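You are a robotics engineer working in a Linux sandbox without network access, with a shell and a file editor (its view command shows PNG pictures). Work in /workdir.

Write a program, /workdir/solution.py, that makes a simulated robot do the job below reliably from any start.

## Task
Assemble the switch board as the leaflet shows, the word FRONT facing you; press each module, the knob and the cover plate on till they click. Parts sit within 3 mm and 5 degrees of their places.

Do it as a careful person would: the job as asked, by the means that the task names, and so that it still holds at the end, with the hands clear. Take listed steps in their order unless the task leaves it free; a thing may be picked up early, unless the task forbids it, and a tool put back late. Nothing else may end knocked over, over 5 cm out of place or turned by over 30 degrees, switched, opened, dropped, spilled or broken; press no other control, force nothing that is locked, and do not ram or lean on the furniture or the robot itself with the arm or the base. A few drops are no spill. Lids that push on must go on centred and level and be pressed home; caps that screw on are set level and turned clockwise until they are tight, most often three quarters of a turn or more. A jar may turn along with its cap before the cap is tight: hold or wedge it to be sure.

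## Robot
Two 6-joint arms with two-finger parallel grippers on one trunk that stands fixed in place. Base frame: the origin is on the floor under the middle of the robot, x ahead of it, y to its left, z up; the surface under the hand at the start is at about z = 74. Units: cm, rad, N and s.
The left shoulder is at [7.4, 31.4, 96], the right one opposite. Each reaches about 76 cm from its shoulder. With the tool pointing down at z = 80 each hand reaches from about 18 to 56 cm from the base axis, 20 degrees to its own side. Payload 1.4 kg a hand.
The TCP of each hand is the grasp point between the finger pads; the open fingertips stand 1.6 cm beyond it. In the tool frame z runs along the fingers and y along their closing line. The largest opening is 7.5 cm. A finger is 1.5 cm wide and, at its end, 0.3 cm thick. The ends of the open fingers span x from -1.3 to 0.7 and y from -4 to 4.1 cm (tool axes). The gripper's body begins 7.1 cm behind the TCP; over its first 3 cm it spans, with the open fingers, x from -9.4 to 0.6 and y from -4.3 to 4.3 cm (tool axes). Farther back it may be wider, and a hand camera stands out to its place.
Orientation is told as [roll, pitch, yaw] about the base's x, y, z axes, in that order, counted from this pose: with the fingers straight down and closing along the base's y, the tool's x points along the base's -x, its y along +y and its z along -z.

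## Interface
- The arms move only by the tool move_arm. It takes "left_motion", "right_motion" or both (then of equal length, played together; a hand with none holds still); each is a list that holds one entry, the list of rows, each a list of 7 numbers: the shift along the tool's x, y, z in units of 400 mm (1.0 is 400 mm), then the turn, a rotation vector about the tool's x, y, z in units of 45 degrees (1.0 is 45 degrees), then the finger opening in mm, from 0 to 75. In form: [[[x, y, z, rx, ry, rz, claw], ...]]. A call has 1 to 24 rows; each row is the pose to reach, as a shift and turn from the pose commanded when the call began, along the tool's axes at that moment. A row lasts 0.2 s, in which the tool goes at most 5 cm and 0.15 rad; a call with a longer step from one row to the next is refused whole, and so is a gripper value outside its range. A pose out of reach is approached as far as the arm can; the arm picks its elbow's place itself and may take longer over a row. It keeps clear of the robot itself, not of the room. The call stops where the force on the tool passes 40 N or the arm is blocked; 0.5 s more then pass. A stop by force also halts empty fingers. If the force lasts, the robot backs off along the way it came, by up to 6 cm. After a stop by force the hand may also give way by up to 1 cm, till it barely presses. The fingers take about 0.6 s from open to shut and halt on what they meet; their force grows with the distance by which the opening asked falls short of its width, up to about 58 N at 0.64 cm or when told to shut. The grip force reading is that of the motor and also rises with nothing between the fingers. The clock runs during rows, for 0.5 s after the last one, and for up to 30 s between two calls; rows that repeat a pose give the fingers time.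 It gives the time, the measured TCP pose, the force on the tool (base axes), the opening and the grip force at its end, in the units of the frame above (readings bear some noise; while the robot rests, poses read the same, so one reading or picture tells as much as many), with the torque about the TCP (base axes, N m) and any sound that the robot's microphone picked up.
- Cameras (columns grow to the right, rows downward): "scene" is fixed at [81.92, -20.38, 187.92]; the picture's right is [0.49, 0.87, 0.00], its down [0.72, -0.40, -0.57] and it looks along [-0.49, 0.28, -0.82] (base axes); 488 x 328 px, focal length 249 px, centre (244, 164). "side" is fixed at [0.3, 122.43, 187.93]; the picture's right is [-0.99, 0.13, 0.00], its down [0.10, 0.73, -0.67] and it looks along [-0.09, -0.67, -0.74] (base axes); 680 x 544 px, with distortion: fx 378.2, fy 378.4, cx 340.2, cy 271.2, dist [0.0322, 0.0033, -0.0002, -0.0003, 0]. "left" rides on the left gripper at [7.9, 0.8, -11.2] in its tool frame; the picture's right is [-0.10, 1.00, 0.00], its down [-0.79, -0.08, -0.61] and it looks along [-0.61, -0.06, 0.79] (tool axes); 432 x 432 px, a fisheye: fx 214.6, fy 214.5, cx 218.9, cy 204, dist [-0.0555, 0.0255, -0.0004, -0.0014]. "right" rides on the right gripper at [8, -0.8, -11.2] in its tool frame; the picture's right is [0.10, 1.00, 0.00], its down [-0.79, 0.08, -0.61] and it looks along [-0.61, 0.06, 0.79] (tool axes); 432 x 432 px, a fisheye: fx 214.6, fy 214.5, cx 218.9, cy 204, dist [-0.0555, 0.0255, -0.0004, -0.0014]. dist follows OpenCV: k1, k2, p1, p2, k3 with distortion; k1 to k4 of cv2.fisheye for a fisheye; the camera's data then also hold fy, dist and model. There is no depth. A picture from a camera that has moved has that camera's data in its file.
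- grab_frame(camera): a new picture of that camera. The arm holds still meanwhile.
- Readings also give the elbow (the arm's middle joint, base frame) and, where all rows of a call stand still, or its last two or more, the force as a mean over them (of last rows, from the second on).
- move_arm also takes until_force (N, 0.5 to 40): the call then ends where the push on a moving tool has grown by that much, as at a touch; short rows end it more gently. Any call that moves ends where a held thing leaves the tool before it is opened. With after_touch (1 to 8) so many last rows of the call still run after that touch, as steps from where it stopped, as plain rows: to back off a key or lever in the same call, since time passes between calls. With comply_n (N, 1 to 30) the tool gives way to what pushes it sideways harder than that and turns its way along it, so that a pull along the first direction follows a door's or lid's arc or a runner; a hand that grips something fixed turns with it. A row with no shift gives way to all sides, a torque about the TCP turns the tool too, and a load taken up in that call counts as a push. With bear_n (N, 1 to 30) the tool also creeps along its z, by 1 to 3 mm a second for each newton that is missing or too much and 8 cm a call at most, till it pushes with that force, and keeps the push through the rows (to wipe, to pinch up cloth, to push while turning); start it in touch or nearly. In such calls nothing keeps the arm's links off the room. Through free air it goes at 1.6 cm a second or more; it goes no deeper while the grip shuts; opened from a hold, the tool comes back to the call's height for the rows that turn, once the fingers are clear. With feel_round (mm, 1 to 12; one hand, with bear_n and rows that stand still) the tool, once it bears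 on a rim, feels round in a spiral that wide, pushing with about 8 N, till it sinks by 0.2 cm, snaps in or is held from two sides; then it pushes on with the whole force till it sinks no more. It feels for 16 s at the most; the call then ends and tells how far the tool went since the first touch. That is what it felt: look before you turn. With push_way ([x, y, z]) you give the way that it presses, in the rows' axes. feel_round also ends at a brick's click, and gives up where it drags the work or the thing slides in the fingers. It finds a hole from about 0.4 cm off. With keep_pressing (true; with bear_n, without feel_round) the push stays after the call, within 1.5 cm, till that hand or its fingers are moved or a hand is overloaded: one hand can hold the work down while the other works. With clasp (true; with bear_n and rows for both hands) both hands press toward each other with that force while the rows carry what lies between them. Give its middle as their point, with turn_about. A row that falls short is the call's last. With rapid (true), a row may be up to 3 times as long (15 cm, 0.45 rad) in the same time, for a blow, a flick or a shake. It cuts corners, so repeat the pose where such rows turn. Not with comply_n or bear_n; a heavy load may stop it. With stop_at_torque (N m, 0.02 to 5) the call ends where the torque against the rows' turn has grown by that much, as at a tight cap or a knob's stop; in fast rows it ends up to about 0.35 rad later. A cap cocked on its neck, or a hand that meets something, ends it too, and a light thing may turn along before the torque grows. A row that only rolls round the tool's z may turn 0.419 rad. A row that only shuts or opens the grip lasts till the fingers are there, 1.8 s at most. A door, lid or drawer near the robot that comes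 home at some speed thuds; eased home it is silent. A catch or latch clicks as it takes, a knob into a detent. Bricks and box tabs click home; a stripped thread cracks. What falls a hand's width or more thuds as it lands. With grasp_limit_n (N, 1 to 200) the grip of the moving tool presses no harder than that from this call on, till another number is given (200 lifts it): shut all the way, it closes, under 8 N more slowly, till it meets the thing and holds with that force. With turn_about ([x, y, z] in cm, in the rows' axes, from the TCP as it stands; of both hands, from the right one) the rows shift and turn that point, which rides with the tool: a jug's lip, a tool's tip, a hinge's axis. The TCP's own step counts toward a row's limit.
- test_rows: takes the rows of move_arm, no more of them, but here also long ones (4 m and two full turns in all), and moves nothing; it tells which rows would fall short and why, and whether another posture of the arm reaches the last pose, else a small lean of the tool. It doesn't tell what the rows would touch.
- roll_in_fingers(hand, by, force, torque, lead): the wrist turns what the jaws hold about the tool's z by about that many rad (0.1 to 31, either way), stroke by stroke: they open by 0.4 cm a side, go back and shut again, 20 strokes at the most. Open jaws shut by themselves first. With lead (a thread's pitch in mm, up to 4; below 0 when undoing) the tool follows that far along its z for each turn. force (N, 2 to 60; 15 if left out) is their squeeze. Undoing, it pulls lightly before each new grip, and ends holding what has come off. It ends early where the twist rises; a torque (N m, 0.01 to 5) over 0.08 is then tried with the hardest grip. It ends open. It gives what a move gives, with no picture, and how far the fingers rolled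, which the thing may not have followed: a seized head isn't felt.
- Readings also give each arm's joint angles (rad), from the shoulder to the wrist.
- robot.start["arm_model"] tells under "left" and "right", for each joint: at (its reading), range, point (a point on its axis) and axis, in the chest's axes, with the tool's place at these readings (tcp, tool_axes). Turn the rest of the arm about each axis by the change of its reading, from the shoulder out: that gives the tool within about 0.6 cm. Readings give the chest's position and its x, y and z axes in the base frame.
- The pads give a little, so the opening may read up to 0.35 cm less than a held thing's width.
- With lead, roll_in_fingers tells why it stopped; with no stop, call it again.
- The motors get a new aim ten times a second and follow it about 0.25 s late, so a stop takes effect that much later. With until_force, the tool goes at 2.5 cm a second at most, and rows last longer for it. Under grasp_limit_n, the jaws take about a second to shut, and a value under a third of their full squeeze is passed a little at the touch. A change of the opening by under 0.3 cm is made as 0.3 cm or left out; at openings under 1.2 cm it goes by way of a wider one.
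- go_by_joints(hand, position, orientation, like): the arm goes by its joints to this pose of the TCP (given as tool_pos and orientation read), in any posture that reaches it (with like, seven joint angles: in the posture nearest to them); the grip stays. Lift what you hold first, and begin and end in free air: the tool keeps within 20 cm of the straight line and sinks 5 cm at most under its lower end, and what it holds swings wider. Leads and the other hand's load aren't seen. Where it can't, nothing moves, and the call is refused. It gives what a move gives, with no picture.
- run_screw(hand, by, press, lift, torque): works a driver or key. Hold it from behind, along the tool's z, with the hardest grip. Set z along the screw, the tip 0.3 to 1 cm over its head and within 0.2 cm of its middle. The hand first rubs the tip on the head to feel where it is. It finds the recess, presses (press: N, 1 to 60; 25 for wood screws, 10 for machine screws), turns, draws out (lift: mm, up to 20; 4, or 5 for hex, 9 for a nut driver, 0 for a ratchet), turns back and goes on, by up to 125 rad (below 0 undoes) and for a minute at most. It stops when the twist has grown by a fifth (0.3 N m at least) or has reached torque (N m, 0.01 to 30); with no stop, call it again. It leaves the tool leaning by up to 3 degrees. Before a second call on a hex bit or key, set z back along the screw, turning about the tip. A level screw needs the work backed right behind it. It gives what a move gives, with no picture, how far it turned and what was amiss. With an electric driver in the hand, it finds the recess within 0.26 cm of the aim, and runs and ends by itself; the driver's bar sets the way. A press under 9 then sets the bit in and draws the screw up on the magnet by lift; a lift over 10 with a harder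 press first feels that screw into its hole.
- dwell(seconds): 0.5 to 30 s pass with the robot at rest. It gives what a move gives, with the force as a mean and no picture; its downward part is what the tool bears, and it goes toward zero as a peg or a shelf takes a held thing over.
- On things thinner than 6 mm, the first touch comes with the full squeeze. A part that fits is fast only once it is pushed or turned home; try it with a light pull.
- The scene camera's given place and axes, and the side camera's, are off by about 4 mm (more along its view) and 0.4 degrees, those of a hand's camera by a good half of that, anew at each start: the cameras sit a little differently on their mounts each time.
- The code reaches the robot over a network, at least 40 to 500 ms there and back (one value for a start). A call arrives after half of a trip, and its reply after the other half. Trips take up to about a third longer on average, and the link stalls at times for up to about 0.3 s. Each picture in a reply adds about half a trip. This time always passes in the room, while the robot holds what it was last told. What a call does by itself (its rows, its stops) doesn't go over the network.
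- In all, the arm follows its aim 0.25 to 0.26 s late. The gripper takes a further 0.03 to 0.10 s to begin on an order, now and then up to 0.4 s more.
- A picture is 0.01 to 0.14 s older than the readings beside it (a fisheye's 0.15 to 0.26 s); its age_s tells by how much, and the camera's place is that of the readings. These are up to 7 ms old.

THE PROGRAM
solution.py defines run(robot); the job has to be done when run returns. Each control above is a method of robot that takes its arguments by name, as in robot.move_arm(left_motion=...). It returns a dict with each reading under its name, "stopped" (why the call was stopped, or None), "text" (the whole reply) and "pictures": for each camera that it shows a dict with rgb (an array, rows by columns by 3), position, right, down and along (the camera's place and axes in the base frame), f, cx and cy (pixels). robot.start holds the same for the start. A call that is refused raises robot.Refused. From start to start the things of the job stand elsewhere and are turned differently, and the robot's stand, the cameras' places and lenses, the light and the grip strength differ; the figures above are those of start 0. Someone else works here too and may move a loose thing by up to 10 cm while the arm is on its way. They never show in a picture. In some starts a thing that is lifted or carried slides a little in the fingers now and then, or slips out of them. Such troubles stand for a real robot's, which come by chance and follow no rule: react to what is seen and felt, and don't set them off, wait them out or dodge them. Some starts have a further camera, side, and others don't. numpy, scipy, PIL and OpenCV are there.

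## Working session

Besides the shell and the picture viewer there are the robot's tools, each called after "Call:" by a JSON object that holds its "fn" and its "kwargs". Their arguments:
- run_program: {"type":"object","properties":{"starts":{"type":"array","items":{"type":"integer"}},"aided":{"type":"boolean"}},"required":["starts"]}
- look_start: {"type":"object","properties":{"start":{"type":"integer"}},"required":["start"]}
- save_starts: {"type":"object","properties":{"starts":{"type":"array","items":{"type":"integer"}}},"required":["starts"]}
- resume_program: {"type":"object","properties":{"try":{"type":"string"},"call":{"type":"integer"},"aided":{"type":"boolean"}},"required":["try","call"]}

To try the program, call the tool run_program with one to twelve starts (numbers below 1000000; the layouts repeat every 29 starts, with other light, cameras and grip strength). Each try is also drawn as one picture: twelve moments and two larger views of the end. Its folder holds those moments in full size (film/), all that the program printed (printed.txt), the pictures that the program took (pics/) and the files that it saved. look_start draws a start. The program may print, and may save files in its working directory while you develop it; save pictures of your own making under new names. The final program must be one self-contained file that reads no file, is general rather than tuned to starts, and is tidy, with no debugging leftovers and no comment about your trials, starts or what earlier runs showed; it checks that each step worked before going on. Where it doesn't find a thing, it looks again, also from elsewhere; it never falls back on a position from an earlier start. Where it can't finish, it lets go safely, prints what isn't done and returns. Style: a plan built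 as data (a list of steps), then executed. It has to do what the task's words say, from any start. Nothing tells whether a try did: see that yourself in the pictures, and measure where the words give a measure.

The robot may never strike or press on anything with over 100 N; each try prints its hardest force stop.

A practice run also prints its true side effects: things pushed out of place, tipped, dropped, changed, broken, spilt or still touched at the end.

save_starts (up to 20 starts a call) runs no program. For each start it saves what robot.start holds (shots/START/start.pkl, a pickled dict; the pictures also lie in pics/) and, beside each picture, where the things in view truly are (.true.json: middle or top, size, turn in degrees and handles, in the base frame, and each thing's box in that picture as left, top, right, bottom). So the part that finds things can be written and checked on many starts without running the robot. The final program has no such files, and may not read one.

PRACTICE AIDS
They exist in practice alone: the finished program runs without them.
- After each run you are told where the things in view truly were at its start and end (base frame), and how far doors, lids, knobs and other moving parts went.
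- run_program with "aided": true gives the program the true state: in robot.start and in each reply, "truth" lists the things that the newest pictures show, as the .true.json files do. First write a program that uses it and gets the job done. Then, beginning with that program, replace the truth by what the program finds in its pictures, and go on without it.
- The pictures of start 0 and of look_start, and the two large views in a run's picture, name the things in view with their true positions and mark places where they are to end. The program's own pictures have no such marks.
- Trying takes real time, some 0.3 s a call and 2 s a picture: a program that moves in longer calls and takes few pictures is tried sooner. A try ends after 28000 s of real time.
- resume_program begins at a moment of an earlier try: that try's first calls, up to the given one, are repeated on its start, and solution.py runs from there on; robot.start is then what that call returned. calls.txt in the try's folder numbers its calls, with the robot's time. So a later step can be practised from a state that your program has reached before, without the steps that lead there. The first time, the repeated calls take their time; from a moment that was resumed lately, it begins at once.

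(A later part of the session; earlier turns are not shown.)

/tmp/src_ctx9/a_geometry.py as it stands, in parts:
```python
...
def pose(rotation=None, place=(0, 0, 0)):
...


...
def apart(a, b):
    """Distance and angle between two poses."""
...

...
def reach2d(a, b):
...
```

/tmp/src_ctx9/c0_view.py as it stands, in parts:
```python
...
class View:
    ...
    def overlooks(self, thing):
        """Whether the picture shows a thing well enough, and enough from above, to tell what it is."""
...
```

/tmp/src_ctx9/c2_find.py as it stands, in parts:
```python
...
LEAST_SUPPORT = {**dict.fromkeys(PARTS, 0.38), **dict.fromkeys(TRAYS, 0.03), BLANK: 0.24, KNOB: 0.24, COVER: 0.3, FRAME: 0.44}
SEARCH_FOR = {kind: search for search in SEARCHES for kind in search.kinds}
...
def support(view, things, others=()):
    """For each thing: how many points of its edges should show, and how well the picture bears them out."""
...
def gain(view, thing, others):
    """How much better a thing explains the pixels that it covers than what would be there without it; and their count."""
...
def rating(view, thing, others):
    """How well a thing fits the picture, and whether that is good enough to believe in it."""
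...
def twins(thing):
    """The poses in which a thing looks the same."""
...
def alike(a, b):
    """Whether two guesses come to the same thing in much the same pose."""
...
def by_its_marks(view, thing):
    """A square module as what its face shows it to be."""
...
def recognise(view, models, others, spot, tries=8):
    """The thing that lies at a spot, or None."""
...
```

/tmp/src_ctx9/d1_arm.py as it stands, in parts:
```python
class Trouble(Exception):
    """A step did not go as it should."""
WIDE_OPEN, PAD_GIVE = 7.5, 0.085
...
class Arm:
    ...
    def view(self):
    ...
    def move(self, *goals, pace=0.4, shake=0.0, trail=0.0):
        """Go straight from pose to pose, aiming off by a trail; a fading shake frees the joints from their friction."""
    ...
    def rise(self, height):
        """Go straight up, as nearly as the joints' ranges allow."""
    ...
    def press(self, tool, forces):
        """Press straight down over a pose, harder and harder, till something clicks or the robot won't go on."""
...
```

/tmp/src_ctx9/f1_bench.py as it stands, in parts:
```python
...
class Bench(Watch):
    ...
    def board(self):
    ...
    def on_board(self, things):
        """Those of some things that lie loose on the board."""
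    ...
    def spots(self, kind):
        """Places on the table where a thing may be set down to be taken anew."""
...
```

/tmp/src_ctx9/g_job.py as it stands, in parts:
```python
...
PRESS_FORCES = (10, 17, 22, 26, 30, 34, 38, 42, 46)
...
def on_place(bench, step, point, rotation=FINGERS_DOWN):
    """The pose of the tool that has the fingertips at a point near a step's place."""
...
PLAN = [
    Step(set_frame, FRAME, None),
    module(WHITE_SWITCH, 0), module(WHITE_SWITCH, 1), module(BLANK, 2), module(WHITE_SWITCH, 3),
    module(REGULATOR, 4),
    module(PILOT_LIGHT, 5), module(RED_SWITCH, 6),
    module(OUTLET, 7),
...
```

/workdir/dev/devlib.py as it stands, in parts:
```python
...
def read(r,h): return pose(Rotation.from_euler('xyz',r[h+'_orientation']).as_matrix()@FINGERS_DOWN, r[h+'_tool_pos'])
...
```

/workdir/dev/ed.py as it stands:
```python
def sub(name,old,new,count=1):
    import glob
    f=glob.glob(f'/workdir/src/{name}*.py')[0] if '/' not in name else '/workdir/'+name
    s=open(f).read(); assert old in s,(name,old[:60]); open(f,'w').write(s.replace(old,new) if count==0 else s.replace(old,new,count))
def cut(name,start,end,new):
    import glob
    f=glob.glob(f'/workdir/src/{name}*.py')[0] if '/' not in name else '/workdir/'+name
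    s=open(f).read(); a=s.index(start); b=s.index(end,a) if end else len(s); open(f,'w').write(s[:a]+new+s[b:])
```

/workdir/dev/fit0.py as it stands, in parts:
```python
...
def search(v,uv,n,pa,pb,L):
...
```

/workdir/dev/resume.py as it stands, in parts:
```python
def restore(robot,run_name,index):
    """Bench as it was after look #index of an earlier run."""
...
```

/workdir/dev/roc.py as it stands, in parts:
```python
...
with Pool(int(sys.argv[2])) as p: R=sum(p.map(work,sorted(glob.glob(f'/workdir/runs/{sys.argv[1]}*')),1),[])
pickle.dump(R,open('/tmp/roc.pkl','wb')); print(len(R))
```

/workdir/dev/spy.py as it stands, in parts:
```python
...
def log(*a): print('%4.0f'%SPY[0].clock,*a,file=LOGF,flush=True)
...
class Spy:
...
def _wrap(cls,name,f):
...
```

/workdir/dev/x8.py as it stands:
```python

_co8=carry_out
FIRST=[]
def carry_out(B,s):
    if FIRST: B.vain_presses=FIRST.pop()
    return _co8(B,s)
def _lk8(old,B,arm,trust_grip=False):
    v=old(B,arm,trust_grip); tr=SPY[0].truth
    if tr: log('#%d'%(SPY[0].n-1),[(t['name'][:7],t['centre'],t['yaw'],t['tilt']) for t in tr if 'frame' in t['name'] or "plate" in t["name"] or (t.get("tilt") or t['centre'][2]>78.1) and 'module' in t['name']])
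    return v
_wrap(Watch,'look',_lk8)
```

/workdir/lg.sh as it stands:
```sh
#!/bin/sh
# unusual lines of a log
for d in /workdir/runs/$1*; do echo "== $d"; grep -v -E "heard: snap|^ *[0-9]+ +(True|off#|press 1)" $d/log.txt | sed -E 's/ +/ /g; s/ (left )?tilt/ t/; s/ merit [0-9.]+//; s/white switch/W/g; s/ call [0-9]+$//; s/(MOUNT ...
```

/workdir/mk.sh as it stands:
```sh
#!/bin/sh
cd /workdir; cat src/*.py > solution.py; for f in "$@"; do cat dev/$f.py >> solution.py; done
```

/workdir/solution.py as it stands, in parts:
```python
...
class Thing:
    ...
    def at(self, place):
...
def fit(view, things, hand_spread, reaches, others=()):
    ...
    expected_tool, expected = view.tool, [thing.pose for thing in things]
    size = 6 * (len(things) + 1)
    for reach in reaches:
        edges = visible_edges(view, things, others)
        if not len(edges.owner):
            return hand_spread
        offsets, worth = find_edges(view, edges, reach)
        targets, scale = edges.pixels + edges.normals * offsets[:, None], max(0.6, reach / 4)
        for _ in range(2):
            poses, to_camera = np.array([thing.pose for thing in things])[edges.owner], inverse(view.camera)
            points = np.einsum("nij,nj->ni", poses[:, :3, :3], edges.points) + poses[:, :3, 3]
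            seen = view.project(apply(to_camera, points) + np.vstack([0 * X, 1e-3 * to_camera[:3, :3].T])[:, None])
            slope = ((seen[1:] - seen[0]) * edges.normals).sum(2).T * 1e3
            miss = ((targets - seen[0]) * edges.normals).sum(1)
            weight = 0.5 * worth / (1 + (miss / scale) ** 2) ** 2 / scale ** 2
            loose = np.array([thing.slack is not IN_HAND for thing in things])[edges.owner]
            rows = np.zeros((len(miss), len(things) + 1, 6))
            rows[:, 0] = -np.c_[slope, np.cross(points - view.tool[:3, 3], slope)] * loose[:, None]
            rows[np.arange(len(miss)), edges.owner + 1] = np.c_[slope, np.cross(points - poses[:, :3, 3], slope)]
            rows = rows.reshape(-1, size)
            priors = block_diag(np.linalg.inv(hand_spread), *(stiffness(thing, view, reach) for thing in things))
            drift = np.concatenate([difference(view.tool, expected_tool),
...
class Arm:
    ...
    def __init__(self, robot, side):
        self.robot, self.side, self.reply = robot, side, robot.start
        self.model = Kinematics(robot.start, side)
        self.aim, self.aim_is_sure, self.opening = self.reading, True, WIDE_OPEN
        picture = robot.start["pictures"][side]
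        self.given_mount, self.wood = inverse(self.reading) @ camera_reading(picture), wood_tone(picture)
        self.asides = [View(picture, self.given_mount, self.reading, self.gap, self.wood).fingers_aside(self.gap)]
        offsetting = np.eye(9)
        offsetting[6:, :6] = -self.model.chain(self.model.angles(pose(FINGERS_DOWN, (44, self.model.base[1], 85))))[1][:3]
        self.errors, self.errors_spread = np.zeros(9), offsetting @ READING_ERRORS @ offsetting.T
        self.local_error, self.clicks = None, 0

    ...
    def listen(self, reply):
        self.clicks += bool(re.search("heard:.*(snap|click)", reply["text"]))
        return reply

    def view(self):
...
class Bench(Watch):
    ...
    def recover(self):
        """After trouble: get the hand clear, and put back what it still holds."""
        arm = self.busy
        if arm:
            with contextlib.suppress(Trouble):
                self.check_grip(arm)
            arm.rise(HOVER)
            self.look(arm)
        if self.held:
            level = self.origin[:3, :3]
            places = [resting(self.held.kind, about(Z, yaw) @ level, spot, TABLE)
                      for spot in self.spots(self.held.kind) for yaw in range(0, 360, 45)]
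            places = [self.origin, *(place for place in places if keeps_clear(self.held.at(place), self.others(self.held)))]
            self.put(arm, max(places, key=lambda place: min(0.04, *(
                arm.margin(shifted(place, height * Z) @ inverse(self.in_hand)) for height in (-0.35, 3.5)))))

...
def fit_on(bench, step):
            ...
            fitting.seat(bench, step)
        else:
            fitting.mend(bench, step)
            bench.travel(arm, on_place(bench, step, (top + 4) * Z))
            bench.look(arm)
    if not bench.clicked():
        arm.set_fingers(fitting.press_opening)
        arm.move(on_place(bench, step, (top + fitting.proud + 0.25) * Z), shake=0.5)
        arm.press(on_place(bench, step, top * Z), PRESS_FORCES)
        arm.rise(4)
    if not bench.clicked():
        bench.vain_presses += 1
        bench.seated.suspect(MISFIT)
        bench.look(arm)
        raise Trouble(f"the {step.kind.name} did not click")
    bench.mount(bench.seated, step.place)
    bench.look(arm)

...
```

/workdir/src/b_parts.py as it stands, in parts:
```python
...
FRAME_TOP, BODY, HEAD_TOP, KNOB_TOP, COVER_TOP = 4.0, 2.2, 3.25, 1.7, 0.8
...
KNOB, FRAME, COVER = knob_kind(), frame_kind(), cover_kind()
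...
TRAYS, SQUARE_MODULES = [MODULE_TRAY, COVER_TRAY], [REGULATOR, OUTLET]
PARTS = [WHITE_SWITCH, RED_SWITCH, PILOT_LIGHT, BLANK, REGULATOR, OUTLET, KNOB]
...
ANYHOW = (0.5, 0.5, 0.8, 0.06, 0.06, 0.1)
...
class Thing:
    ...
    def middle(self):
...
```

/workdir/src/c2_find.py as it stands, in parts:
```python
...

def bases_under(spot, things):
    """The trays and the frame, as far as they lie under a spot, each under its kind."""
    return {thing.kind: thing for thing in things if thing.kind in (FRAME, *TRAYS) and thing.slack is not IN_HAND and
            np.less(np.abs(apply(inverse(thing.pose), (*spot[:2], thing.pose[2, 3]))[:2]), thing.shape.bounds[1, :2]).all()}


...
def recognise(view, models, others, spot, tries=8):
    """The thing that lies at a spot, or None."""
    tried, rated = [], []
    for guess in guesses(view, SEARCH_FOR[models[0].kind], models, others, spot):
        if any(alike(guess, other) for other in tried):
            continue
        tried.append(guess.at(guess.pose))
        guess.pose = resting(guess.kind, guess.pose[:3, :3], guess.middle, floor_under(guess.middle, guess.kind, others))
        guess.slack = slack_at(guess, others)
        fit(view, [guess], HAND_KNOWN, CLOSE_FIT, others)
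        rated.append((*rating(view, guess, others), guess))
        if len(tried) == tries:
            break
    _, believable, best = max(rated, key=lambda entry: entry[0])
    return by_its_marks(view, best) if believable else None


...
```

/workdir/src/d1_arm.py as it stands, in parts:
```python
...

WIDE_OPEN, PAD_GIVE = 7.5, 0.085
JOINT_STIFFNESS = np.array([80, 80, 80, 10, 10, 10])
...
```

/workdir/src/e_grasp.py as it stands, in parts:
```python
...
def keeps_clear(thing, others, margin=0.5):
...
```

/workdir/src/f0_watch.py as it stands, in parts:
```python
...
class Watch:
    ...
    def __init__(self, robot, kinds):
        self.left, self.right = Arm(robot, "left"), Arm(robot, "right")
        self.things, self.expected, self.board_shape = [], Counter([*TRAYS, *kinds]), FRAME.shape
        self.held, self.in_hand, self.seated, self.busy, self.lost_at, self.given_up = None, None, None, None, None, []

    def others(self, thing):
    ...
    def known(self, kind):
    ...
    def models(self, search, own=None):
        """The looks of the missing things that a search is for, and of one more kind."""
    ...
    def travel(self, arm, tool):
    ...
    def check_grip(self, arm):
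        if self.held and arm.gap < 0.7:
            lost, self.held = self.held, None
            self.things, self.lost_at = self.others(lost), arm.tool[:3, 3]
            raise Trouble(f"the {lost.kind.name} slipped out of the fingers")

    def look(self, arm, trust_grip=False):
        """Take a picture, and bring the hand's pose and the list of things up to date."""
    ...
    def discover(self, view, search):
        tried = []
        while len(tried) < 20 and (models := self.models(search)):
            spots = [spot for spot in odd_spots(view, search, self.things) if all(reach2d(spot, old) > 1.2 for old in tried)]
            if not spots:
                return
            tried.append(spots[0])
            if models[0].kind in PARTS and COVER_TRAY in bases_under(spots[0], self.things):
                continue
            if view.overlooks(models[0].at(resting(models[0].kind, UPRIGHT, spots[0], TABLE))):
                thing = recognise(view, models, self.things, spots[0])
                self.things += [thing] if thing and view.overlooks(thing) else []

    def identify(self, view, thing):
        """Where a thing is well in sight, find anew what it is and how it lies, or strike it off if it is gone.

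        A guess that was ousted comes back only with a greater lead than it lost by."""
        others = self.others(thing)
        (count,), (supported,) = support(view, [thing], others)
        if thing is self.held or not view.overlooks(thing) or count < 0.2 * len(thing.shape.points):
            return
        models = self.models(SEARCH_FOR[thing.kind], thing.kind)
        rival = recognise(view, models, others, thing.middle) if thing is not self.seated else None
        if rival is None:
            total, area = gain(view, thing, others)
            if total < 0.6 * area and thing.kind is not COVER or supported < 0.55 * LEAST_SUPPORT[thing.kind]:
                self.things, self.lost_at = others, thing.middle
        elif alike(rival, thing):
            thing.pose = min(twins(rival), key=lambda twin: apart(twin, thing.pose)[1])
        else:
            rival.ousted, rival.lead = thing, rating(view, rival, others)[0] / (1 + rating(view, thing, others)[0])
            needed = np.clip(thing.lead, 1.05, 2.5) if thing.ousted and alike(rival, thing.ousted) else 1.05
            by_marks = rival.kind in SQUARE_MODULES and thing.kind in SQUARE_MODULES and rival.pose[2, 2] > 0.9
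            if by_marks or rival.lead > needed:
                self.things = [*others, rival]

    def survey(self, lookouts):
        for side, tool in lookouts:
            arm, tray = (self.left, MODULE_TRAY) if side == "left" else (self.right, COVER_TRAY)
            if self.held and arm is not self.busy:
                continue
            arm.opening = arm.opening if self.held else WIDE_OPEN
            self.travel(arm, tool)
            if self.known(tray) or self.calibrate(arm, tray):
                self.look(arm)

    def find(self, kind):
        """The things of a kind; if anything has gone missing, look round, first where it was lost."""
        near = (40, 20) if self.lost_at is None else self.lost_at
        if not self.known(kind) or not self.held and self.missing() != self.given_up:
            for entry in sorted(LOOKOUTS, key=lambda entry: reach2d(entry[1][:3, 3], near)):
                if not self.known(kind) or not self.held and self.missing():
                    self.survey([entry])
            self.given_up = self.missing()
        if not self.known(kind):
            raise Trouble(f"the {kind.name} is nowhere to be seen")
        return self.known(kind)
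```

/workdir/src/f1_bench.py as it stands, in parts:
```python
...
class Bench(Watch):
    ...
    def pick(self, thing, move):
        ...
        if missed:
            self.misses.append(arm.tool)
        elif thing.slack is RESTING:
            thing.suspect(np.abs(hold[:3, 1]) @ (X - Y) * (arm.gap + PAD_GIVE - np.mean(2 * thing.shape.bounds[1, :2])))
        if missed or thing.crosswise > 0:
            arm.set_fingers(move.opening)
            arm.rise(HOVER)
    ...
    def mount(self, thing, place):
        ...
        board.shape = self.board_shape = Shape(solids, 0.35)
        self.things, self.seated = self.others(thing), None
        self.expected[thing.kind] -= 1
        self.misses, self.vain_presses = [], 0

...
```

View /workdir/v/a.png

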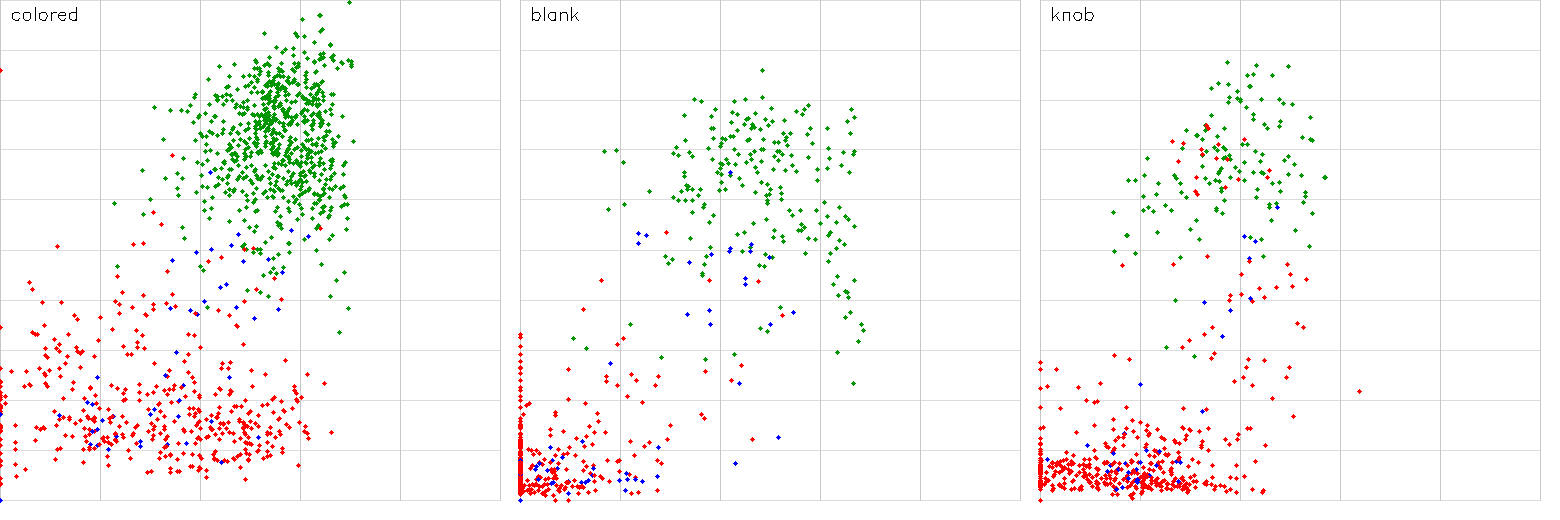

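```bash
cd /workdir; python3 - <<'E'
import pickle,numpy as np
R=pickle.load(open('/tmp/roc.pkl','rb'))
print(sorted((round(r['pen'],2),r['run'][-3:]) for r in R if r['true'] and r['run'][-3:]!='318')[:8])
exec(open('/workdir/dev/ed.py').read())
sub('c2','''def bases_under(spot''','''def tenable(view, thing, others):
    """Whether a picture fits a known thing well enough to go on believing in it."""
    (total, area), (_, (supported,)) = gain(view, thing, others), support(view, [thing], others)
    return (total >= 0.6 * area or thing.kind is COVER) and supported >= 0.55 * LEAST_SUPPORT[thing.kind]


def bases_under(spot''')
sub('c2','''    """The thing that lies at a spot, or None."""''','''    """The thing that most likely lies at a spot, and whether it is believable."""''')
sub('c2','''    return by_its_marks(view, best) if believable else None''','''    return by_its_marks(view, best), believable''')
sub('f0','''                thing = recognise(view, models, self.things, spots[0])
                self.things += [thing] if thing and view.overlooks(thing) else []
''','''                thing, believable = recognise(view, models, self.things, spots[0])
                if believable and view.overlooks(thing) and self.may_be(thing):
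                    self.things.append(thing)

    def may_be(self, thing):
        """Whether a newly seen thing is neither inside the frame nor where the fingers have closed on nothing."""
        return ((thing.slack is ANYHOW or keeps_clear(thing, self.known(FRAME), -0.3))
                and all(reach2d(thing.middle, spot) > 2 for spot in self.empty_spots))

    def strike_off(self, thing):
        self.things, self.lost_at = self.others(thing), thing.middle
''')
cut('f0','''        others = self.others(thing)
        (count,), (supported,)''','''    def survey(''','''        others = self.others(thing)
        if thing is self.held or not view.overlooks(thing) or support(view, [thing], others)[0] < 0.2 * len(thing.shape.points):
            return
        stands = tenable(view, thing, others)
        if stands and thing is self.seated:
            return
        rival, believable = recognise(view, self.models(SEARCH_FOR[thing.kind], thing.kind), others, thing.middle)
        if alike(rival, thing) and (believable or not stands and tenable(view, rival, others)):
            thing.pose = min(twins(rival), key=lambda twin: apart(twin, thing.pose)[1])
        elif believable:
            rival.ousted, rival.lead = thing, rating(view, rival, others)[0] / (1 + rating(view, thing, others)[0])
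            needed = np.clip(thing.lead, 1.05, 2.5) if thing.ousted and alike(rival, thing.ousted) else 1.05
            by_marks = rival.kind in SQUARE_MODULES and thing.kind in SQUARE_MODULES and rival.pose[2, 2] > 0.9
            if by_marks or rival.lead > needed:
                self.things = [*others, rival]
        elif not stands:
            self.strike_off(thing)

''')
sub('f0','''        self.held, self.in_hand, self.seated, self.busy, self.lost_at, self.given_up = None, None, None, None, None, []
''','''        self.held, self.in_hand, self.seated, self.busy = None, None, None, None
        self.lost_at, self.given_up, self.empty_spots = None, [], []
''')
sub('f0','''        if not self.known(kind):
            raise Trouble(f"the {kind.name} is nowhere''','''        if not self.known(kind):
            self.empty_spots = []
            raise Trouble(f"the {kind.name} is nowhere''')
sub('f1','''            self.misses.append(arm.tool)
''','''            self.misses.append(arm.tool)
            if arm.gap < EMPTY_GAP and thing.kind in PARTS:
                self.strike_off(thing)
                self.empty_spots.append(thing.middle)
''')
sub('f0','arm.gap < 0.7','arm.gap < EMPTY_GAP')
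sub('d1','WIDE_OPEN, PAD_GIVE = 7.5, 0.085','WIDE_OPEN, EMPTY_GAP, PAD_GIVE = 7.5, 0.7, 0.085')
sub('f1','''        self.things, self.seated = self.others(thing), None
''','''        mounted = [thing, *self.on_board(self.known(thing.kind))]
        self.things, self.seated = [other for other in self.things if other not in mounted], None
''')
sub('f1','self.misses, self.vain_presses = [], 0','self.misses, self.empty_spots, self.vain_presses = [], [], 0')
E
sed -i 's/^FIRST=\[\]/FIRST=[1]/' dev/x8.py; cat > dev/x10.py <<'E'

_co10=carry_out
SEAT=[1]
def carry_out(B,s):
    if SEAT:
        SEAT.pop(); B.held=None; t=min(B.known(s.kind),key=lambda t:reach2d(t.middle,B.board.middle)); t.slack=ANYHOW; B.seated=t; B.left.opening=B.left.gap; B.vain_presses=1
        B.left.local_error=None; B.look(B.left)
    return _co10(B,s)
def _lk10(old,B,arm,trust_grip=False):
    v=old(B,arm,trust_grip); tr=SPY[0].truth
    if tr: log('#%d'%(SPY[0].n-1),[(t['centre'],t['yaw'],t['tilt']) for t in tr if 'knob' in t['name']],[(t.middle.round(1),t.pose[2,:3].round(1)) for t in B.known(KNOB)])
    return v
_wrap(Watch,'look',_lk10)
E
echo "055_start318 162 11-11 0:0:-9" > dev/which; ./mk.sh spy resume x3 x10
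```

```text
[(np.float64(1.44), '310'), (np.float64(1.5), '316'), (np.float64(1.58), '321'), (np.float64(1.64), '316'), (np.float64(1.68), '310'), (np.float64(1.74), '310'), (np.float64(1.82), '310'), (np.float64(1.83), '310')]
```

Call:
{"fn": "resume_program", "kwargs": {"try": "055_start318", "call": 507, "aided": true}}

```text
start 318: the program ran to its end; ended at 1202 s after 132 calls; force stops 1, the hardest at 42 N; side effects: none; picture: runs/056_start318/film.png
truly, at the start (base frame, cm): switch board frame middle [45.1, -2.8, 76.0], turned -176.0 degrees; white switch module middle [54.7, 26.1, 75.5], turned -117.0 degrees; white switch module middle [44.6, 30.8, 76.1], turned -90.0 degrees; black blank module middle [44.6, 18.8, 76.0], turned -90.0 degrees; white switch module middle [52.8, 12.8, 76.1], turned -90.0 degrees; fan regulator module middle [61.0, 29.8, 76.5], turned -90.0 degrees; green pilot light module middle [44.6, 12.8, 76.0], turned -90.0 degrees; red switch module middle [52.8, 18.8, 76.1], turned -90.0 degrees; three-pin outlet module middle [60.6, 18.9, 76.0], turned -163.0 degrees; white switch module middle [44.6, 24.8, 76.1], turned -90.0 degrees; black blank module middle [51.7, 44.4, 75.0], turned 96.0 degrees; round fan knob middle [61.0, 12.8, 75.2], turned -90.0 degrees; brown cover plate middle [52.5, -26.2, 76.6], turned -91.0 degrees; yellow t-shirt middle [40.4, 71.7, 76.8], its own corners (two of the hem, then the upper outer ends) [[38.1, 66.6, 74.1], [32.6, 76.8, 74.2], [32.2, 76.1, 74.2], [45.1, 69.3, 74.1]], the middle of its top edge [46.2, 76.5, 74.5], 19% lying open; cover tray middle [52.5, -26.2, 75.1], turned -91.0 degrees; module tray middle [52.8, 21.8, 74.7], turned -90.0 degrees
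truly, at the end (base frame, cm): switch board frame middle [31.1, 6.8, 76.0], turned -91.0 degrees; white switch module middle [27.2, 3.5, 77.5], turned 89.0 degrees; white switch module middle [35.0, 12.3, 77.5], turned 89.0 degrees; black blank module middle [34.9, 7.8, 77.4], turned -91.0 degrees; white switch module middle [34.9, 5.6, 77.5], turned 89.0 degrees; fan regulator module middle [34.8, 2.2, 78.0], turned 89.0 degrees; green pilot light module middle [27.3, 12.5, 77.5], turned -91.0 degrees; red switch module middle [27.3, 10.2, 77.6], turned 89.0 degrees; three-pin outlet module middle [27.2, 6.8, 77.5], turned -91.0 degrees; white switch module middle [35.0, 10.1, 77.6], turned -90.0 degrees; black blank module middle [27.2, 1.2, 77.4], turned 89.0 degrees; round fan knob middle [34.8, 2.2, 80.0], turned 50.0 degrees; brown cover plate middle [52.5, -26.2, 76.6], turned -91.0 degrees; yellow t-shirt middle [40.4, 71.7, 76.8], its own corners (two of the hem, then the upper outer ends) [[38.1, 66.6, 74.1], [32.6, 76.8, 74.2], [32.2, 76.1, 74.2], [45.1, 69.3, 74.1]], the middle of its top edge [46.2, 76.5, 74.5], 19% lying open; cover tray middle [52.5, -26.2, 75.1], turned -91.0 degrees; module tray middle [52.8, 21.8, 74.7], turned -90.0 degrees
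```

```bash
cd /workdir; cut -c1-170 runs/056*/log.txt | head -50; echo "055_start314 171 9-12 0:0:-9" > dev/which; ./mk.sh spy resume x3
```

```text
   0 #0 [([35.0, 3.0, 80.6], -169.0, 34)] [(array([35.2,  2.4, 80. ]), array([ 0., -0.,  1.]))]
   0    off#0 [-0.83  0.09 -0.11 -0.06 -2.    0.01] True
 966 #1 [([35.0, 3.0, 80.6], -169.0, 34)] [(array([35.2,  2.6, 80.3]), array([ 0.1, -0. ,  1. ]))]
 982 #2 [([35.0, 2.9, 80.6], -168.0, 35)] [(array([35.2,  2.7, 80.5]), array([ 0.1, -0. ,  1. ]))]
 999    call 21 stopped in row 4 (left hand): the arm was blocked (hand on something outside); the commanded pose is now the measured one ['stopped in row 4 (left hand): 
 999 TROUBLE the left arm was stopped short
1000 press 0 7 [-0.06  0.1  -0.99 -0.17 -0.2   0.02]
1002 #3 [([35.0, 2.9, 80.6], -167.0, 34)] [(array([35.2,  2.6, 80.4]), array([ 0.1, -0. ,  1. ]))]
1002 TROUBLE the knob did not click
1002 RECOVER #4 call 24
1005 #4 [([35.0, 2.9, 80.6], -167.0, 34)] [(array([35.3,  2.5, 80.3]), array([ 0.1, -0. ,  1. ]))]
1005    off#4 [-0.84  0.11  0.14 -0.35 -6.38  0.1 ] True
1005 pick? knob [35.3  2.5 80.3] up [ 0.1 -0.   1. ] left tilt -7 w 2.7 open 4.9 merit 5.7 last #5 call 26
1009 #5 [([35.0, 2.9, 80.6], -167.0, 34)] [(array([35.3,  2.7, 80.7]), array([ 0.2, -0. ,  1. ]))]
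1011 #6 [([35.0, 2.9, 80.6], -167.0, 34)] [(array([35.3,  2.7, 80.8]), array([ 0.2, -0. ,  1. ]))]
1014 #7 [([35.0, 2.9, 80.6], -167.0, 34)] [(array([35.3,  2.8, 80.8]), array([ 0.3, -0. ,  1. ]))]
1018 #8 [([35.0, 2.9, 80.6], -167.0, 34)] [(array([35.3,  2.8, 80.8]), array([ 0.3, -0. ,  1. ]))]
1022 #9 [([34.8, 2.9, 85.2], -165.0, 34)] [(array([35.1,  3. , 85.5]), array([ 0.3, -0. ,  0.9]))]
1022     True 2.57 [ 0.07  0.03 -0.16  0.   -4.77 -0.  ]
1025 #10 [([35.0, 1.6, 82.6], -162.0, 16)] [(array([35.2,  1.6, 83.1]), array([ 0.1, -0. ,  1. ]))]
1029 #11 [([34.8, 1.6, 81.1], -162.0, 12)] [(array([35. ,  1.6, 81.7]), array([ 0., -0.,  1.]))]
1032 #12 [([34.8, 1.7, 81.1], -162.0, 12)] [(array([35. ,  1.6, 81.7]), array([ 0., -0.,  1.]))]
1037 #13 [([34.8, 1.7, 81.1], -163.0, 12)] [(array([35.1,  1.6, 81.7]), array([0., 0., 1.]))]
1037    off#13 [ 0.   -0.02  1.54  0.59  0.32 -0.31] False
1042 #14 [([34.9, 1.3, 81.2], -162.0, 12)] [(array([35.1,  1.3, 81.8]), array([0., 0., 1.]))]
1046 #15 [([34.9, 1.3, 81.2], -163.0, 12)] [(array([35.1,  1.3, 81.8]), array([ 0., -0.,  1.]))]
1050 #16 [([34.9, 1.3, 81.2], -163.0, 12)] [(array([35.2,  1.3, 81.8]), array([0., 0., 1.]))]
1050    off#16 [ 0.3   0.04  1.61  0.67 -0.06 -0.23] False
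1056 #17 [([35.0, 1.7, 81.1], -163.0, 12)] [(array([35.2,  1.7, 81.7]), array([0., 0., 1.]))]
1060 #18 [([34.8, 1.9, 81.1], -162.0, 12)] [(array([35. ,  1.8, 81.6]), array([ 0., -0.,  1.]))]
1064 #19 [([34.8, 1.9, 81.1], -163.0, 11)] [(array([35.1,  1.8, 81.6]), array([0., 0., 1.]))]
1064    off#19 [-0.2  -0.02  1.49  0.65  0.15 -0.22] False
1070 #20 [([35.2, 1.6, 81.1], -162.0, 12)] [(array([35.4,  1.5, 81.7]), array([0., 0., 1.]))]
1073 #21 [([35.2, 1.6, 81.1], -162.0, 12)] [(array([35.3,  1.5, 81.7]), array([0., 0., 1.]))]
1078 #22 [([35.2, 1.6, 81.1], -163.0, 12)] [(array([35.4,  1.5, 81.7]), array([0., 0., 1.]))]
1078    off#22 [ 0.07  0.32  1.57  0.65  0.03 -0.2 ] False
1084 #23 [([34.8, 1.8, 81.1], -162.0, 11)] [(array([34.9,  1.6, 81.7]), array([0., 0., 1.]))]
1087 #24 [([34.7, 1.7, 81.1], -162.0, 11)] [(array([34.9,  1.6, 81.7]), array([0., 0., 1.]))]
1092 #25 [([34.7, 1.7, 81.1], -163.0, 11)] [(array([34.9,  1.6, 81.7]), array([0., 0., 1.]))]
1092    off#25 [-0.05 -0.15  1.52  0.5   0.26 -0.21] False
1094 TROUBLE the knob won't go onto its shaft
1094 RECOVER #26 call 75
1096 #26 [([34.5, 1.9, 86.6], -163.0, 10)] [(array([34.8,  1.9, 87.2]), array([ 0., -0.,  1.]))]
1099 #27 [([34.7, 2.7, 83.6], -164.0, 27)] [(array([35. ,  2.8, 84. ]), array([ 0.3, -0. ,  1. ]))]
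1107 #28 [([35.0, 2.6, 80.6], -165.0, 33)] [(array([35.2,  2.4, 80.7]), array([ 0.3, -0. ,  0.9]))]
1107    off#28 [ -0.56   0.03   0.62  -1.27 -17.76  -0.06] False
1107 pick? knob [35.2  2.4 80.7] up [ 0.3 -0.   0.9] left tilt -18 w 2.7 open 4.9 merit 6.2 last #29 call 84
1110 #29 [([35.0, 2.6, 80.6], -165.0, 33)] [(array([35.2,  2.3, 80.6]), array([ 0.3, -0. ,  0.9]))]
1110     False [2.57, 4.87] 
1110 pick? knob [35.2  1.9 80.1] up [0. 0. 1.] left tilt -0 w 2.7 open 4.1 merit 5.3 last #30 call 86
```

Call:
{"fn": "resume_program", "kwargs": {"try": "055_start314", "call": 513}}

```text
start 314: the program ran to its end; ended at 1444 s after 225 calls; force stops 0; side effects: none; picture: runs/057_start314/film.png
truly, at the start (base frame, cm): switch board frame middle [49.2, -8.9, 76.0], turned -85.0 degrees; white switch module middle [43.7, 5.4, 75.5], turned -89.0 degrees; white switch module middle [43.7, 23.9, 75.5], turned 104.0 degrees; black blank module middle [52.5, 13.9, 75.4], turned -45.0 degrees; white switch module middle [52.8, 7.8, 76.1], turned -90.0 degrees; fan regulator module middle [61.0, 24.8, 76.5], turned -90.0 degrees; green pilot light module middle [44.8, 15.9, 75.4], turned 91.0 degrees; red switch module middle [34.8, 35.0, 75.1], turned 60.0 degrees; three-pin outlet module middle [62.2, 17.0, 76.0], turned 119.0 degrees; white switch module middle [44.6, 19.8, 76.1], turned -90.0 degrees; black blank module middle [52.9, 27.8, 75.4], turned 105.0 degrees; round fan knob middle [59.0, 8.1, 75.2], turned 28.0 degrees; brown cover plate middle [53.0, -33.3, 76.6], turned -91.0 degrees; yellow t-shirt middle [40.4, 66.7, 76.8], its own corners (two of the hem, then the upper outer ends) [[38.1, 61.6, 74.1], [32.6, 71.8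, 74.2], [32.2, 71.1, 74.2], [45.1, 64.3, 74.1]], the middle of its top edge [46.2, 71.5, 74.5], 19% lying open; cover tray middle [53.0, -33.3, 75.1], turned -91.0 degrees
truly, at the end (base frame, cm): switch board frame middle [31.1, 7.2, 76.0], turned -90.0 degrees; white switch module middle [35.0, 6.1, 77.6], turned 90.0 degrees; white switch module middle [27.3, 3.8, 77.6], turned 91.0 degrees; black blank module middle [34.9, 8.3, 77.5], turned 90.0 degrees; white switch module middle [34.9, 10.6, 77.6], turned -90.0 degrees; fan regulator module middle [35.0, 2.7, 78.0], turned 91.0 degrees; green pilot light module middle [27.2, 12.8, 77.5], turned 90.0 degrees; red switch module middle [27.2, 10.5, 77.6], turned 90.0 degrees; three-pin outlet module middle [27.2, 7.2, 77.5], turned -90.0 degrees; white switch module middle [34.9, 12.8, 77.6], turned -90.0 degrees; black blank module middle [27.3, 1.5, 77.5], turned 90.0 degrees; round fan knob middle [35.0, 2.7, 80.0], turned 119.0 degrees; brown cover plate middle [31.1, 7.2, 78.4], turned -90.0 degrees; yellow t-shirt middle [40.4, 66.7, 76.8], its own corners (two of the hem, then the upper outer ends) [[38.1, 61.6, 74.1], [32.6, 71.8, 74.2], [32.2, 71.1, 74.2], [45.1, 64.3, 74.1]], the middle of its top edge [46.2, 71.5, 74.5], 19% lying open; cover tray middle [53.0, -33.3, 75.1], turned -91.0 degrees; module tray middle [52.8, 16.8, 74.7], turned -90.0 degrees
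```

```bash
cd /workdir; ./lg.sh 057 . 150 | head -50
```

```text
== /workdir/runs/057_start314
 0 pick? W [34.5 44.2 75. ] up [-1. 0. 0.1] t 30 w 4.5 open 6.7 [31.23 30. ] #0
1018 pick? W [31.7 29.5 75.6] up [ 0. -0. 1.] t -0 w 4.5 open 6.7 last #6
1093 MOUNT W  [ 31.24 6.57 -90.06] #18
1093 RESULT None
1093 pick? blank [53.1 27.6 75.4] up [-1. 0. 0.1] t 0 w 4.5 open 6.7 [31.38 28.38] #19
1135 pick? blank [31.5 30.1 75. ] up [-1. 0. 0.1] t 30 w 4.5 open 6.7 [32.16 30. ] #25
1175 pick? blank [32.4 29.9 75.6] up [-0. 0. 1.] t 0 w 4.5 open 6.7 last #31
1231 MOUNT blank  [ 31.22 6.65 -89.91] #39
1231 RESULT None
1231 pick? knob [59.6 7.6 75.1] up [ 0. -0. 1.] t -30 w 2.7 open 4.9 [31.65 30. ] #40
1262 pick? knob [31.9 30.2 74.9] up [ 0. -0. 1.] t 0 w 2.7 open 4.9 last #46
1344 MOUNT knob  [ 31.13 6.54 -90.03] #60
1344 RESULT None
1344 pick? cover [ 53.3 -33.9 76.6] up [ 0. -0. 1.] right t -0 w 2.96 open 5.2 last #61
1433 call 221 None ['heard: pop'] [0.7, 0.8, 1.3]
1435 MOUNT cover  [ 31.7 7.08 -90.45] #72
1435 RESULT None
```

```bash
cd /workdir; tail -14 runs/057_start314/log.txt | cut -c1-200; grep -h -o "heard: [a-z, ]*" runs/0[3-5]*/log.txt | sort | uniq -c; grep -l "heard: pop" runs/*/log.txt; tail -32 runs/056_start318/log.txt | cut -c1-150
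```

```text
1298    off#53 [ 0.12  0.13  1.04  0.64 -0.27  0.09] False
1312    off#56 [ 0.33  0.04  1.05  0.21 -0.23  0.16] False
1325    off#59 [-0.25  0.01  0.21  0.2   0.32 -0.05] True
1339    call 179 None ['heard: snap'] [-1.1, 1.4, 15.6]
1341 press 1 2 [-0.07 -0.08 -0.36  0.1   0.03 -0.13]
1344 MOUNT knob [-0.19 -0.    0.21  0.2   0.23 -0.03] board [ 31.13   6.54 -90.03] #60 call 181
1344 RESULT None
1344 pick? cover [ 53.3 -33.9  76.6] up [ 0. -0.  1.] right tilt -0 w 2.96 open 5.2 merit 6.2 last #61 call 182
1370     True 2.92 [-0.15 -0.16  0.02  0.82  0.89  0.16]
1430    call 220 None ['heard: snap'] [-2.2, -0.8, 20.0]
1433    call 221 None ['heard: pop'] [0.7, 0.8, 1.3]
1433 press 1 3 [-0.04  0.07 -0.24 -0.01 -0.06 -0.14]
1435 MOUNT cover [0.  0.  0.6 0.  0.  0. ] board [ 31.7    7.08 -90.45] #72 call 222
1435 RESULT None
      1 heard: pop
    551 heard: snap
runs/057_start314/log.txt
1094 RECOVER #26 call 75
1096 #26 [([34.5, 1.9, 86.6], -163.0, 10)] [(array([34.8,  1.9, 87.2]), array([ 0., -0.,  1.]))]
1099 #27 [([34.7, 2.7, 83.6], -164.0, 27)] [(array([35. ,  2.8, 84. ]), array([ 0.3, -0. ,  1. ]))]
1107 #28 [([35.0, 2.6, 80.6], -165.0, 33)] [(array([35.2,  2.4, 80.7]), array([ 0.3, -0. ,  0.9]))]
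1107    off#28 [ -0.56   0.03   0.62  -1.27 -17.76  -0.06] False
1107 pick? knob [35.2  2.4 80.7] up [ 0.3 -0.   0.9] left tilt -18 w 2.7 open 4.9 merit 6.2 last #29 call 84
1110 #29 [([35.0, 2.6, 80.6], -165.0, 33)] [(array([35.2,  2.3, 80.6]), array([ 0.3, -0. ,  0.9]))]
1110     False [2.57, 4.87] 
1110 pick? knob [35.2  1.9 80.1] up [0. 0. 1.] left tilt -0 w 2.7 open 4.1 merit 5.3 last #30 call 86
1114 #30 [([35.0, 2.6, 80.6], -165.0, 33)] [(array([35. ,  2.1, 80. ]), array([0., 0., 1.]))]
1116 #31 [([35.0, 2.6, 80.6], -165.0, 33)] [(array([35.1,  2.3, 80.3]), array([ 0., -0.,  1.]))]
1119 #32 [([35.0, 2.6, 80.6], -165.0, 33)] [(array([35.1,  2.3, 80.5]), array([ 0., -0.,  1.]))]
1123 #33 [([35.0, 2.6, 80.6], -165.0, 33)] [(array([35.3,  2.3, 80.7]), array([ 0.1, -0. ,  1. ]))]
1129 #34 [([34.8, 2.2, 80.1], -176.0, 0)] [(array([35.3,  2.1, 80.8]), array([ 0.1, -0. ,  1. ]))]
1129     False [2.9, 4.1] 
1129 pick? knob [35.3  2.1 80.8] up [ 0.1 -0.   1. ] left tilt 3 w 2.7 open 4.9 merit 6.3 last #35 call 98
1140 #35 [([34.8, 2.2, 80.1], -176.0, 0)] [(array([35.3,  1.9, 79.9]), array([ 0.1, -0. ,  1. ]))]
1143 #36 [([34.8, 2.2, 80.1], -176.0, 0)] [(array([35.2,  1.9, 79.8]), array([ 0., -0.,  1.]))]
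1145 #37 [([34.8, 2.2, 80.1], -176.0, 0)] [(array([35.2,  1.9, 79.9]), array([-0.,  0.,  1.]))]
1149 #38 [([34.8, 2.2, 80.1], -176.0, 0)] [(array([35.2,  1.9, 80. ]), array([-0.,  0.,  1.]))]
1154 #39 [([34.7, 2.3, 84.7], -176.0, 1)] [(array([35.2,  2. , 84.5]), array([-0.1,  0. ,  1. ]))]
1154     True 2.58 [ 0.09  0.01  0.04 -0.03 -1.46  0.  ]
1163 #40 [([35.0, 2.6, 83.1], 48.0, 5)] [(array([35.2,  2. , 82.9]), array([-0., -0.,  1.]))]
1167 #41 [([34.5, 2.4, 81.5], 47.0, 4)] [(array([34.7,  1.7, 81.4]), array([ 0., -0.,  1.]))]
1170 #42 [([34.7, 2.2, 81.6], 47.0, 3)] [(array([34.9,  1.6, 81.4]), array([ 0., -0.,  1.]))]
1174 #43 [([34.8, 2.2, 80.6], 48.0, 3)] [(array([35. ,  1.6, 80.4]), array([ 0., -0.,  1.]))]
1174    off#43 [ 0.09  0.    0.22  0.11 -0.04 -0.05] True
1190    call 127 None ['heard: snap'] [-3.3, 3.4, 21.1]
1192 press 1 3 [-0.08 -0.14 -0.07  0.23  0.2   0.07]
1194 MOUNT knob [ 0.12  0.08  0.26  0.36 -0.1  -0.06] board [ 31.22   6.16 -90.66] #44 call 129
1194 #44 [([34.8, 2.2, 80.0], 50.0, 0)] []
1194 RESULT None
```

```bash
cd /workdir; tail -12 runs/057_start314/calls.txt; cat > dev/x11.py <<'E'

def run(robot):
    robot=Spy(robot); B=restore(robot,'057_start314',72)
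    for arm in (B.left,B.right): arm.aim_is_sure=False
    arm=B.right; arm.opening=1.0; step=PLAN[12]; VERBOSE.append(1)
    B.travel(arm,on_place(B,step,5*Z)); B.look(arm); log([(t['name'][:9],t['centre'],t.get('tilt')) for t in SPY[0].truth])
    arm.move(on_place(B,step,1.5*Z),shake=.5)
    arm.press(on_place(B,step,COVER_TOP*Z),PRESS_FORCES[:6]); arm.rise(4); B.look(arm); log([(t['name'][:9],t['centre'],t.get('tilt')) for t in SPY[0].truth])
E
./mk.sh spy resume x11
```

```text
727 1416.5 s move_arm
728 1418.7 s move_arm
729 1420.4 s move_arm
730 1424.7 s move_arm
731 1426.6 s move_arm
732 1428.8 s move_arm
733 1430.5 s move_arm
734 1433.2 s move_arm
735 1435.3 s move_arm
736 1435.5 s grab_frame
737 1441.4 s move_arm
738 1443.5 s move_arm
```

Call:
{"fn": "resume_program", "kwargs": {"try": "057_start314", "call": 736, "aided": true}}

```text
start 314: the program ran to its end; ended at 1457 s after 13 calls; force stops 1, the hardest at 40 N; side effects: none; picture: runs/058_start314/film.png
truly, at the start (base frame, cm): switch board frame middle [49.2, -8.9, 76.0], turned -85.0 degrees; white switch module middle [43.7, 5.4, 75.5], turned -89.0 degrees; white switch module middle [43.7, 23.9, 75.5], turned 104.0 degrees; black blank module middle [52.5, 13.9, 75.4], turned -45.0 degrees; white switch module middle [52.8, 7.8, 76.1], turned -90.0 degrees; fan regulator module middle [61.0, 24.8, 76.5], turned -90.0 degrees; green pilot light module middle [44.8, 15.9, 75.4], turned 91.0 degrees; red switch module middle [34.8, 35.0, 75.1], turned 60.0 degrees; three-pin outlet module middle [62.2, 17.0, 76.0], turned 119.0 degrees; white switch module middle [44.6, 19.8, 76.1], turned -90.0 degrees; black blank module middle [52.9, 27.8, 75.4],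 turned 105.0 degrees; round fan knob middle [59.0, 8.1, 75.2], turned 28.0 degrees; brown cover plate middle [53.0, -33.3, 76.6], turned -91.0 degrees; yellow t-shirt middle [40.4, 66.7, 76.8], its own corners (two of the hem, then the upper outer ends) [[38.1, 61.6, 74.1], [32.6, 71.8, 74.2], [32.2, 71.1, 74.2], [45.1, 64.3, 74.1]], the middle of its top edge [46.2, 71.5, 74.5], 19% lying open; cover tray middle [53.0, -33.3, 75.1], turned -91.0 degrees
truly, at the end (base frame, cm): switch board frame middle [31.1, 7.2, 76.0], turned -90.0 degrees; white switch module middle [35.0, 6.1, 77.6], turned 90.0 degrees; white switch module middle [27.3, 3.8, 77.5], turned 90.0 degrees; black blank module middle [34.9, 8.4, 77.5], turned 90.0 degrees; white switch module middle [35.0, 10.6, 77.6], turned -90.0 degrees; fan regulator module middle [35.0, 2.7, 78.0], turned 91.0 degrees; green pilot light module middle [27.2, 12.8, 77.5], turned 90.0 degrees; red switch module middle [27.2, 10.6, 77.6], turned 90.0 degrees; three-pin outlet module middle [27.3, 7.2, 77.5], turned -90.0 degrees; white switch module middle [34.9, 12.9, 77.6], turned -90.0 degrees; black blank module middle [27.3, 1.6, 77.4], turned 90.0 degrees; round fan knob middle [59.0, 8.1, 75.2], turned 28.0 degrees; brown cover plate middle [31.1, 7.2, 78.4], turned -89.0 degrees; module tray middle [52.8, 16.8, 74.7], turned -90.0 degrees; yellow t-shirt middle [40.4, 66.7, 76.8], its own corners (two of the hem, then the upper outer ends) [[38.1, 61.6, 74.1], [32.6, 71.8, 74.2], [32.2, 71.1, 74.2], [45.1, 64.3, 74.1]], the middle of its top edge [46.2, 71.5, 74.5], 19% lying open
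```

```bash
cd /workdir; cut -c1-700 runs/058*/log.txt
```

```text
1438    call 2 None [] [2.5, 3.3, -0.2]
1438 [('switch bo', [31.1, 7.2, 76.0], 0), ('white swi', [35.0, 6.1, 77.6], 0), ('white swi', [27.3, 3.8, 77.5], 0), ('black bla', [34.9, 8.4, 77.5], 0), ('white swi', [35.0, 10.6, 77.6], 0), ('fan regul', [35.0, 2.7, 78.0], 0), ('green pil', [27.2, 12.8, 77.5], 0), ('red switc', [27.2, 10.5, 77.6], 0), ('three-pin', [27.2, 7.2, 77.5], 0), ('white swi', [34.9, 12.9, 77.6], 0), ('black bla', [27.3, 1.5, 77.4], 0), ('round fan', [59.0, 8.1, 75.2], 0), ('brown cov', [31.1, 7.2, 78.4], 0), ('module tr', [52.8, 16.8, 74.7], 0), ('yellow t-', [40.4, 66.7, 76.8], None)]
1442    call 4 None [] [1.4, 3.4, 0.9]
1444    call 5 None [] [-2.8, -3.5, 7.8]
1446    call 6 None [] [0.7, 3.0, 17.2]
1448    call 7 None [] [-0.5, -1.9, 21.2]
1450    call 8 None [] [-1.8, -2.7, 24.6]
1451    call 9 None [] [-1.8, -0.9, 29.8]
1453    call 10 stopped in row 4 (right hand): the arm was blocked (hand on something outside); the commanded pose is now the measured one ['stopped in row 4 (right hand): the arm was blocked (hand on something outside); the commanded pose is now the measured one'] [1.4, 2.0, 1.5]
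1453 TROUBLE the right arm was stopped short
1455    call 11 None [] [-0.9, -2.2, 2.2]
1455 press 0 6 [ 0.18  0.04 -0.4  -0.07  0.43  0.08]
1457    call 12 None [] [0.0, -0.6, -1.9]
1457 [('switch bo', [31.1, 7.2, 76.0], 0), ('white swi', [35.0, 6.1, 77.6], 0), ('white swi', [27.3, 3.8, 77.5], 0), ('black bla', [34.9, 8.4, 77.5], 0), ('white swi', [35.0, 10.6, 77.6], 0), ('fan regul', [35.0, 2.7, 78.0], 0), ('green pil', [27.2, 12.8, 77.5], 0), ('red switc', [27.2, 10.6, 77.6], 0), ('three-pin', [27.3, 7.2, 77.5], 0), ('white swi', [34.9, 12.9, 77.6], 0), ('black bla', [27.3, 1.6, 77.4], 0), ('round fan', [59.0, 8.1, 75.2], 0), ('brown cov', [31.1, 7.2, 78.4], 0), ('module tr', [52.8, 16.8, 74.7], 0), ('yellow t-', [40.4, 66.7, 76.8], None)]
```

```bash
cd /workdir; python3 - <<'E'
exec(open('/workdir/dev/ed.py').read())
sub('d1','self.local_error, self.clicks = None, 0','self.local_error, self.clicks, self.pops = None, 0, 0')
sub('d1','''reply["text"]))
        return reply''','''reply["text"]))
        self.pops += bool(re.search("heard:.*pop", reply["text"]))
        return reply''')
sub('g_','''        arm.press(on_place(bench, step, top * Z), PRESS_FORCES)
''','''        for _ in range(2):
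            arm.pops = 0
            arm.press(on_place(bench, step, top * Z), PRESS_FORCES)
            if not arm.pops:
                break
''')
sub('f1','''            places = [self.origin, *(place for place in places if keeps_clear(self.held.at(place), self.others(self.held)))]
''','''            places = [place for place in places if keeps_clear(self.held.at(place), self.others(self.held))]
            places.insert(len(places) if self.on_board([self.held.at(self.origin)]) else 0, self.origin)
''')
sub('f1','''and put back what it still holds."""''','''and put down what it still holds, off the board if that can be."""''')
E
./mk.sh spy; python3 -c "import ast;ast.parse(open('solution.py').read())"; ./lg.sh 055_start312 . 150 | tail -12
```

```text
1313 TROUBLE the right arm was stopped short
1314 press 0 7 [ 0.5 0.41 -1.15 -0.81 1.32 0.16]
1316 TROUBLE the cover did not click
1316 RECOVER #216
1341 call 676 stopped in row 4 (right hand): the arm was blocked (hand on something outside); the commanded pose is now the measured one ['stopped in 
1341 TROUBLE the right arm was stopped short
1343 press 0 7 [ 0.07 0.13 -1.22 -0.13 0.33 0.02]
1345 TROUBLE the cover did not click
1345 RECOVER #219
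1348 pick? cover [30.6 6. 79.5] up [-0. -0. 1.] right t 0 w 2.96 open 3.6 last #220
1425 MOUNT cover  [ 30.98 6.14 -91.11] #231
1433 END cpu 104
```

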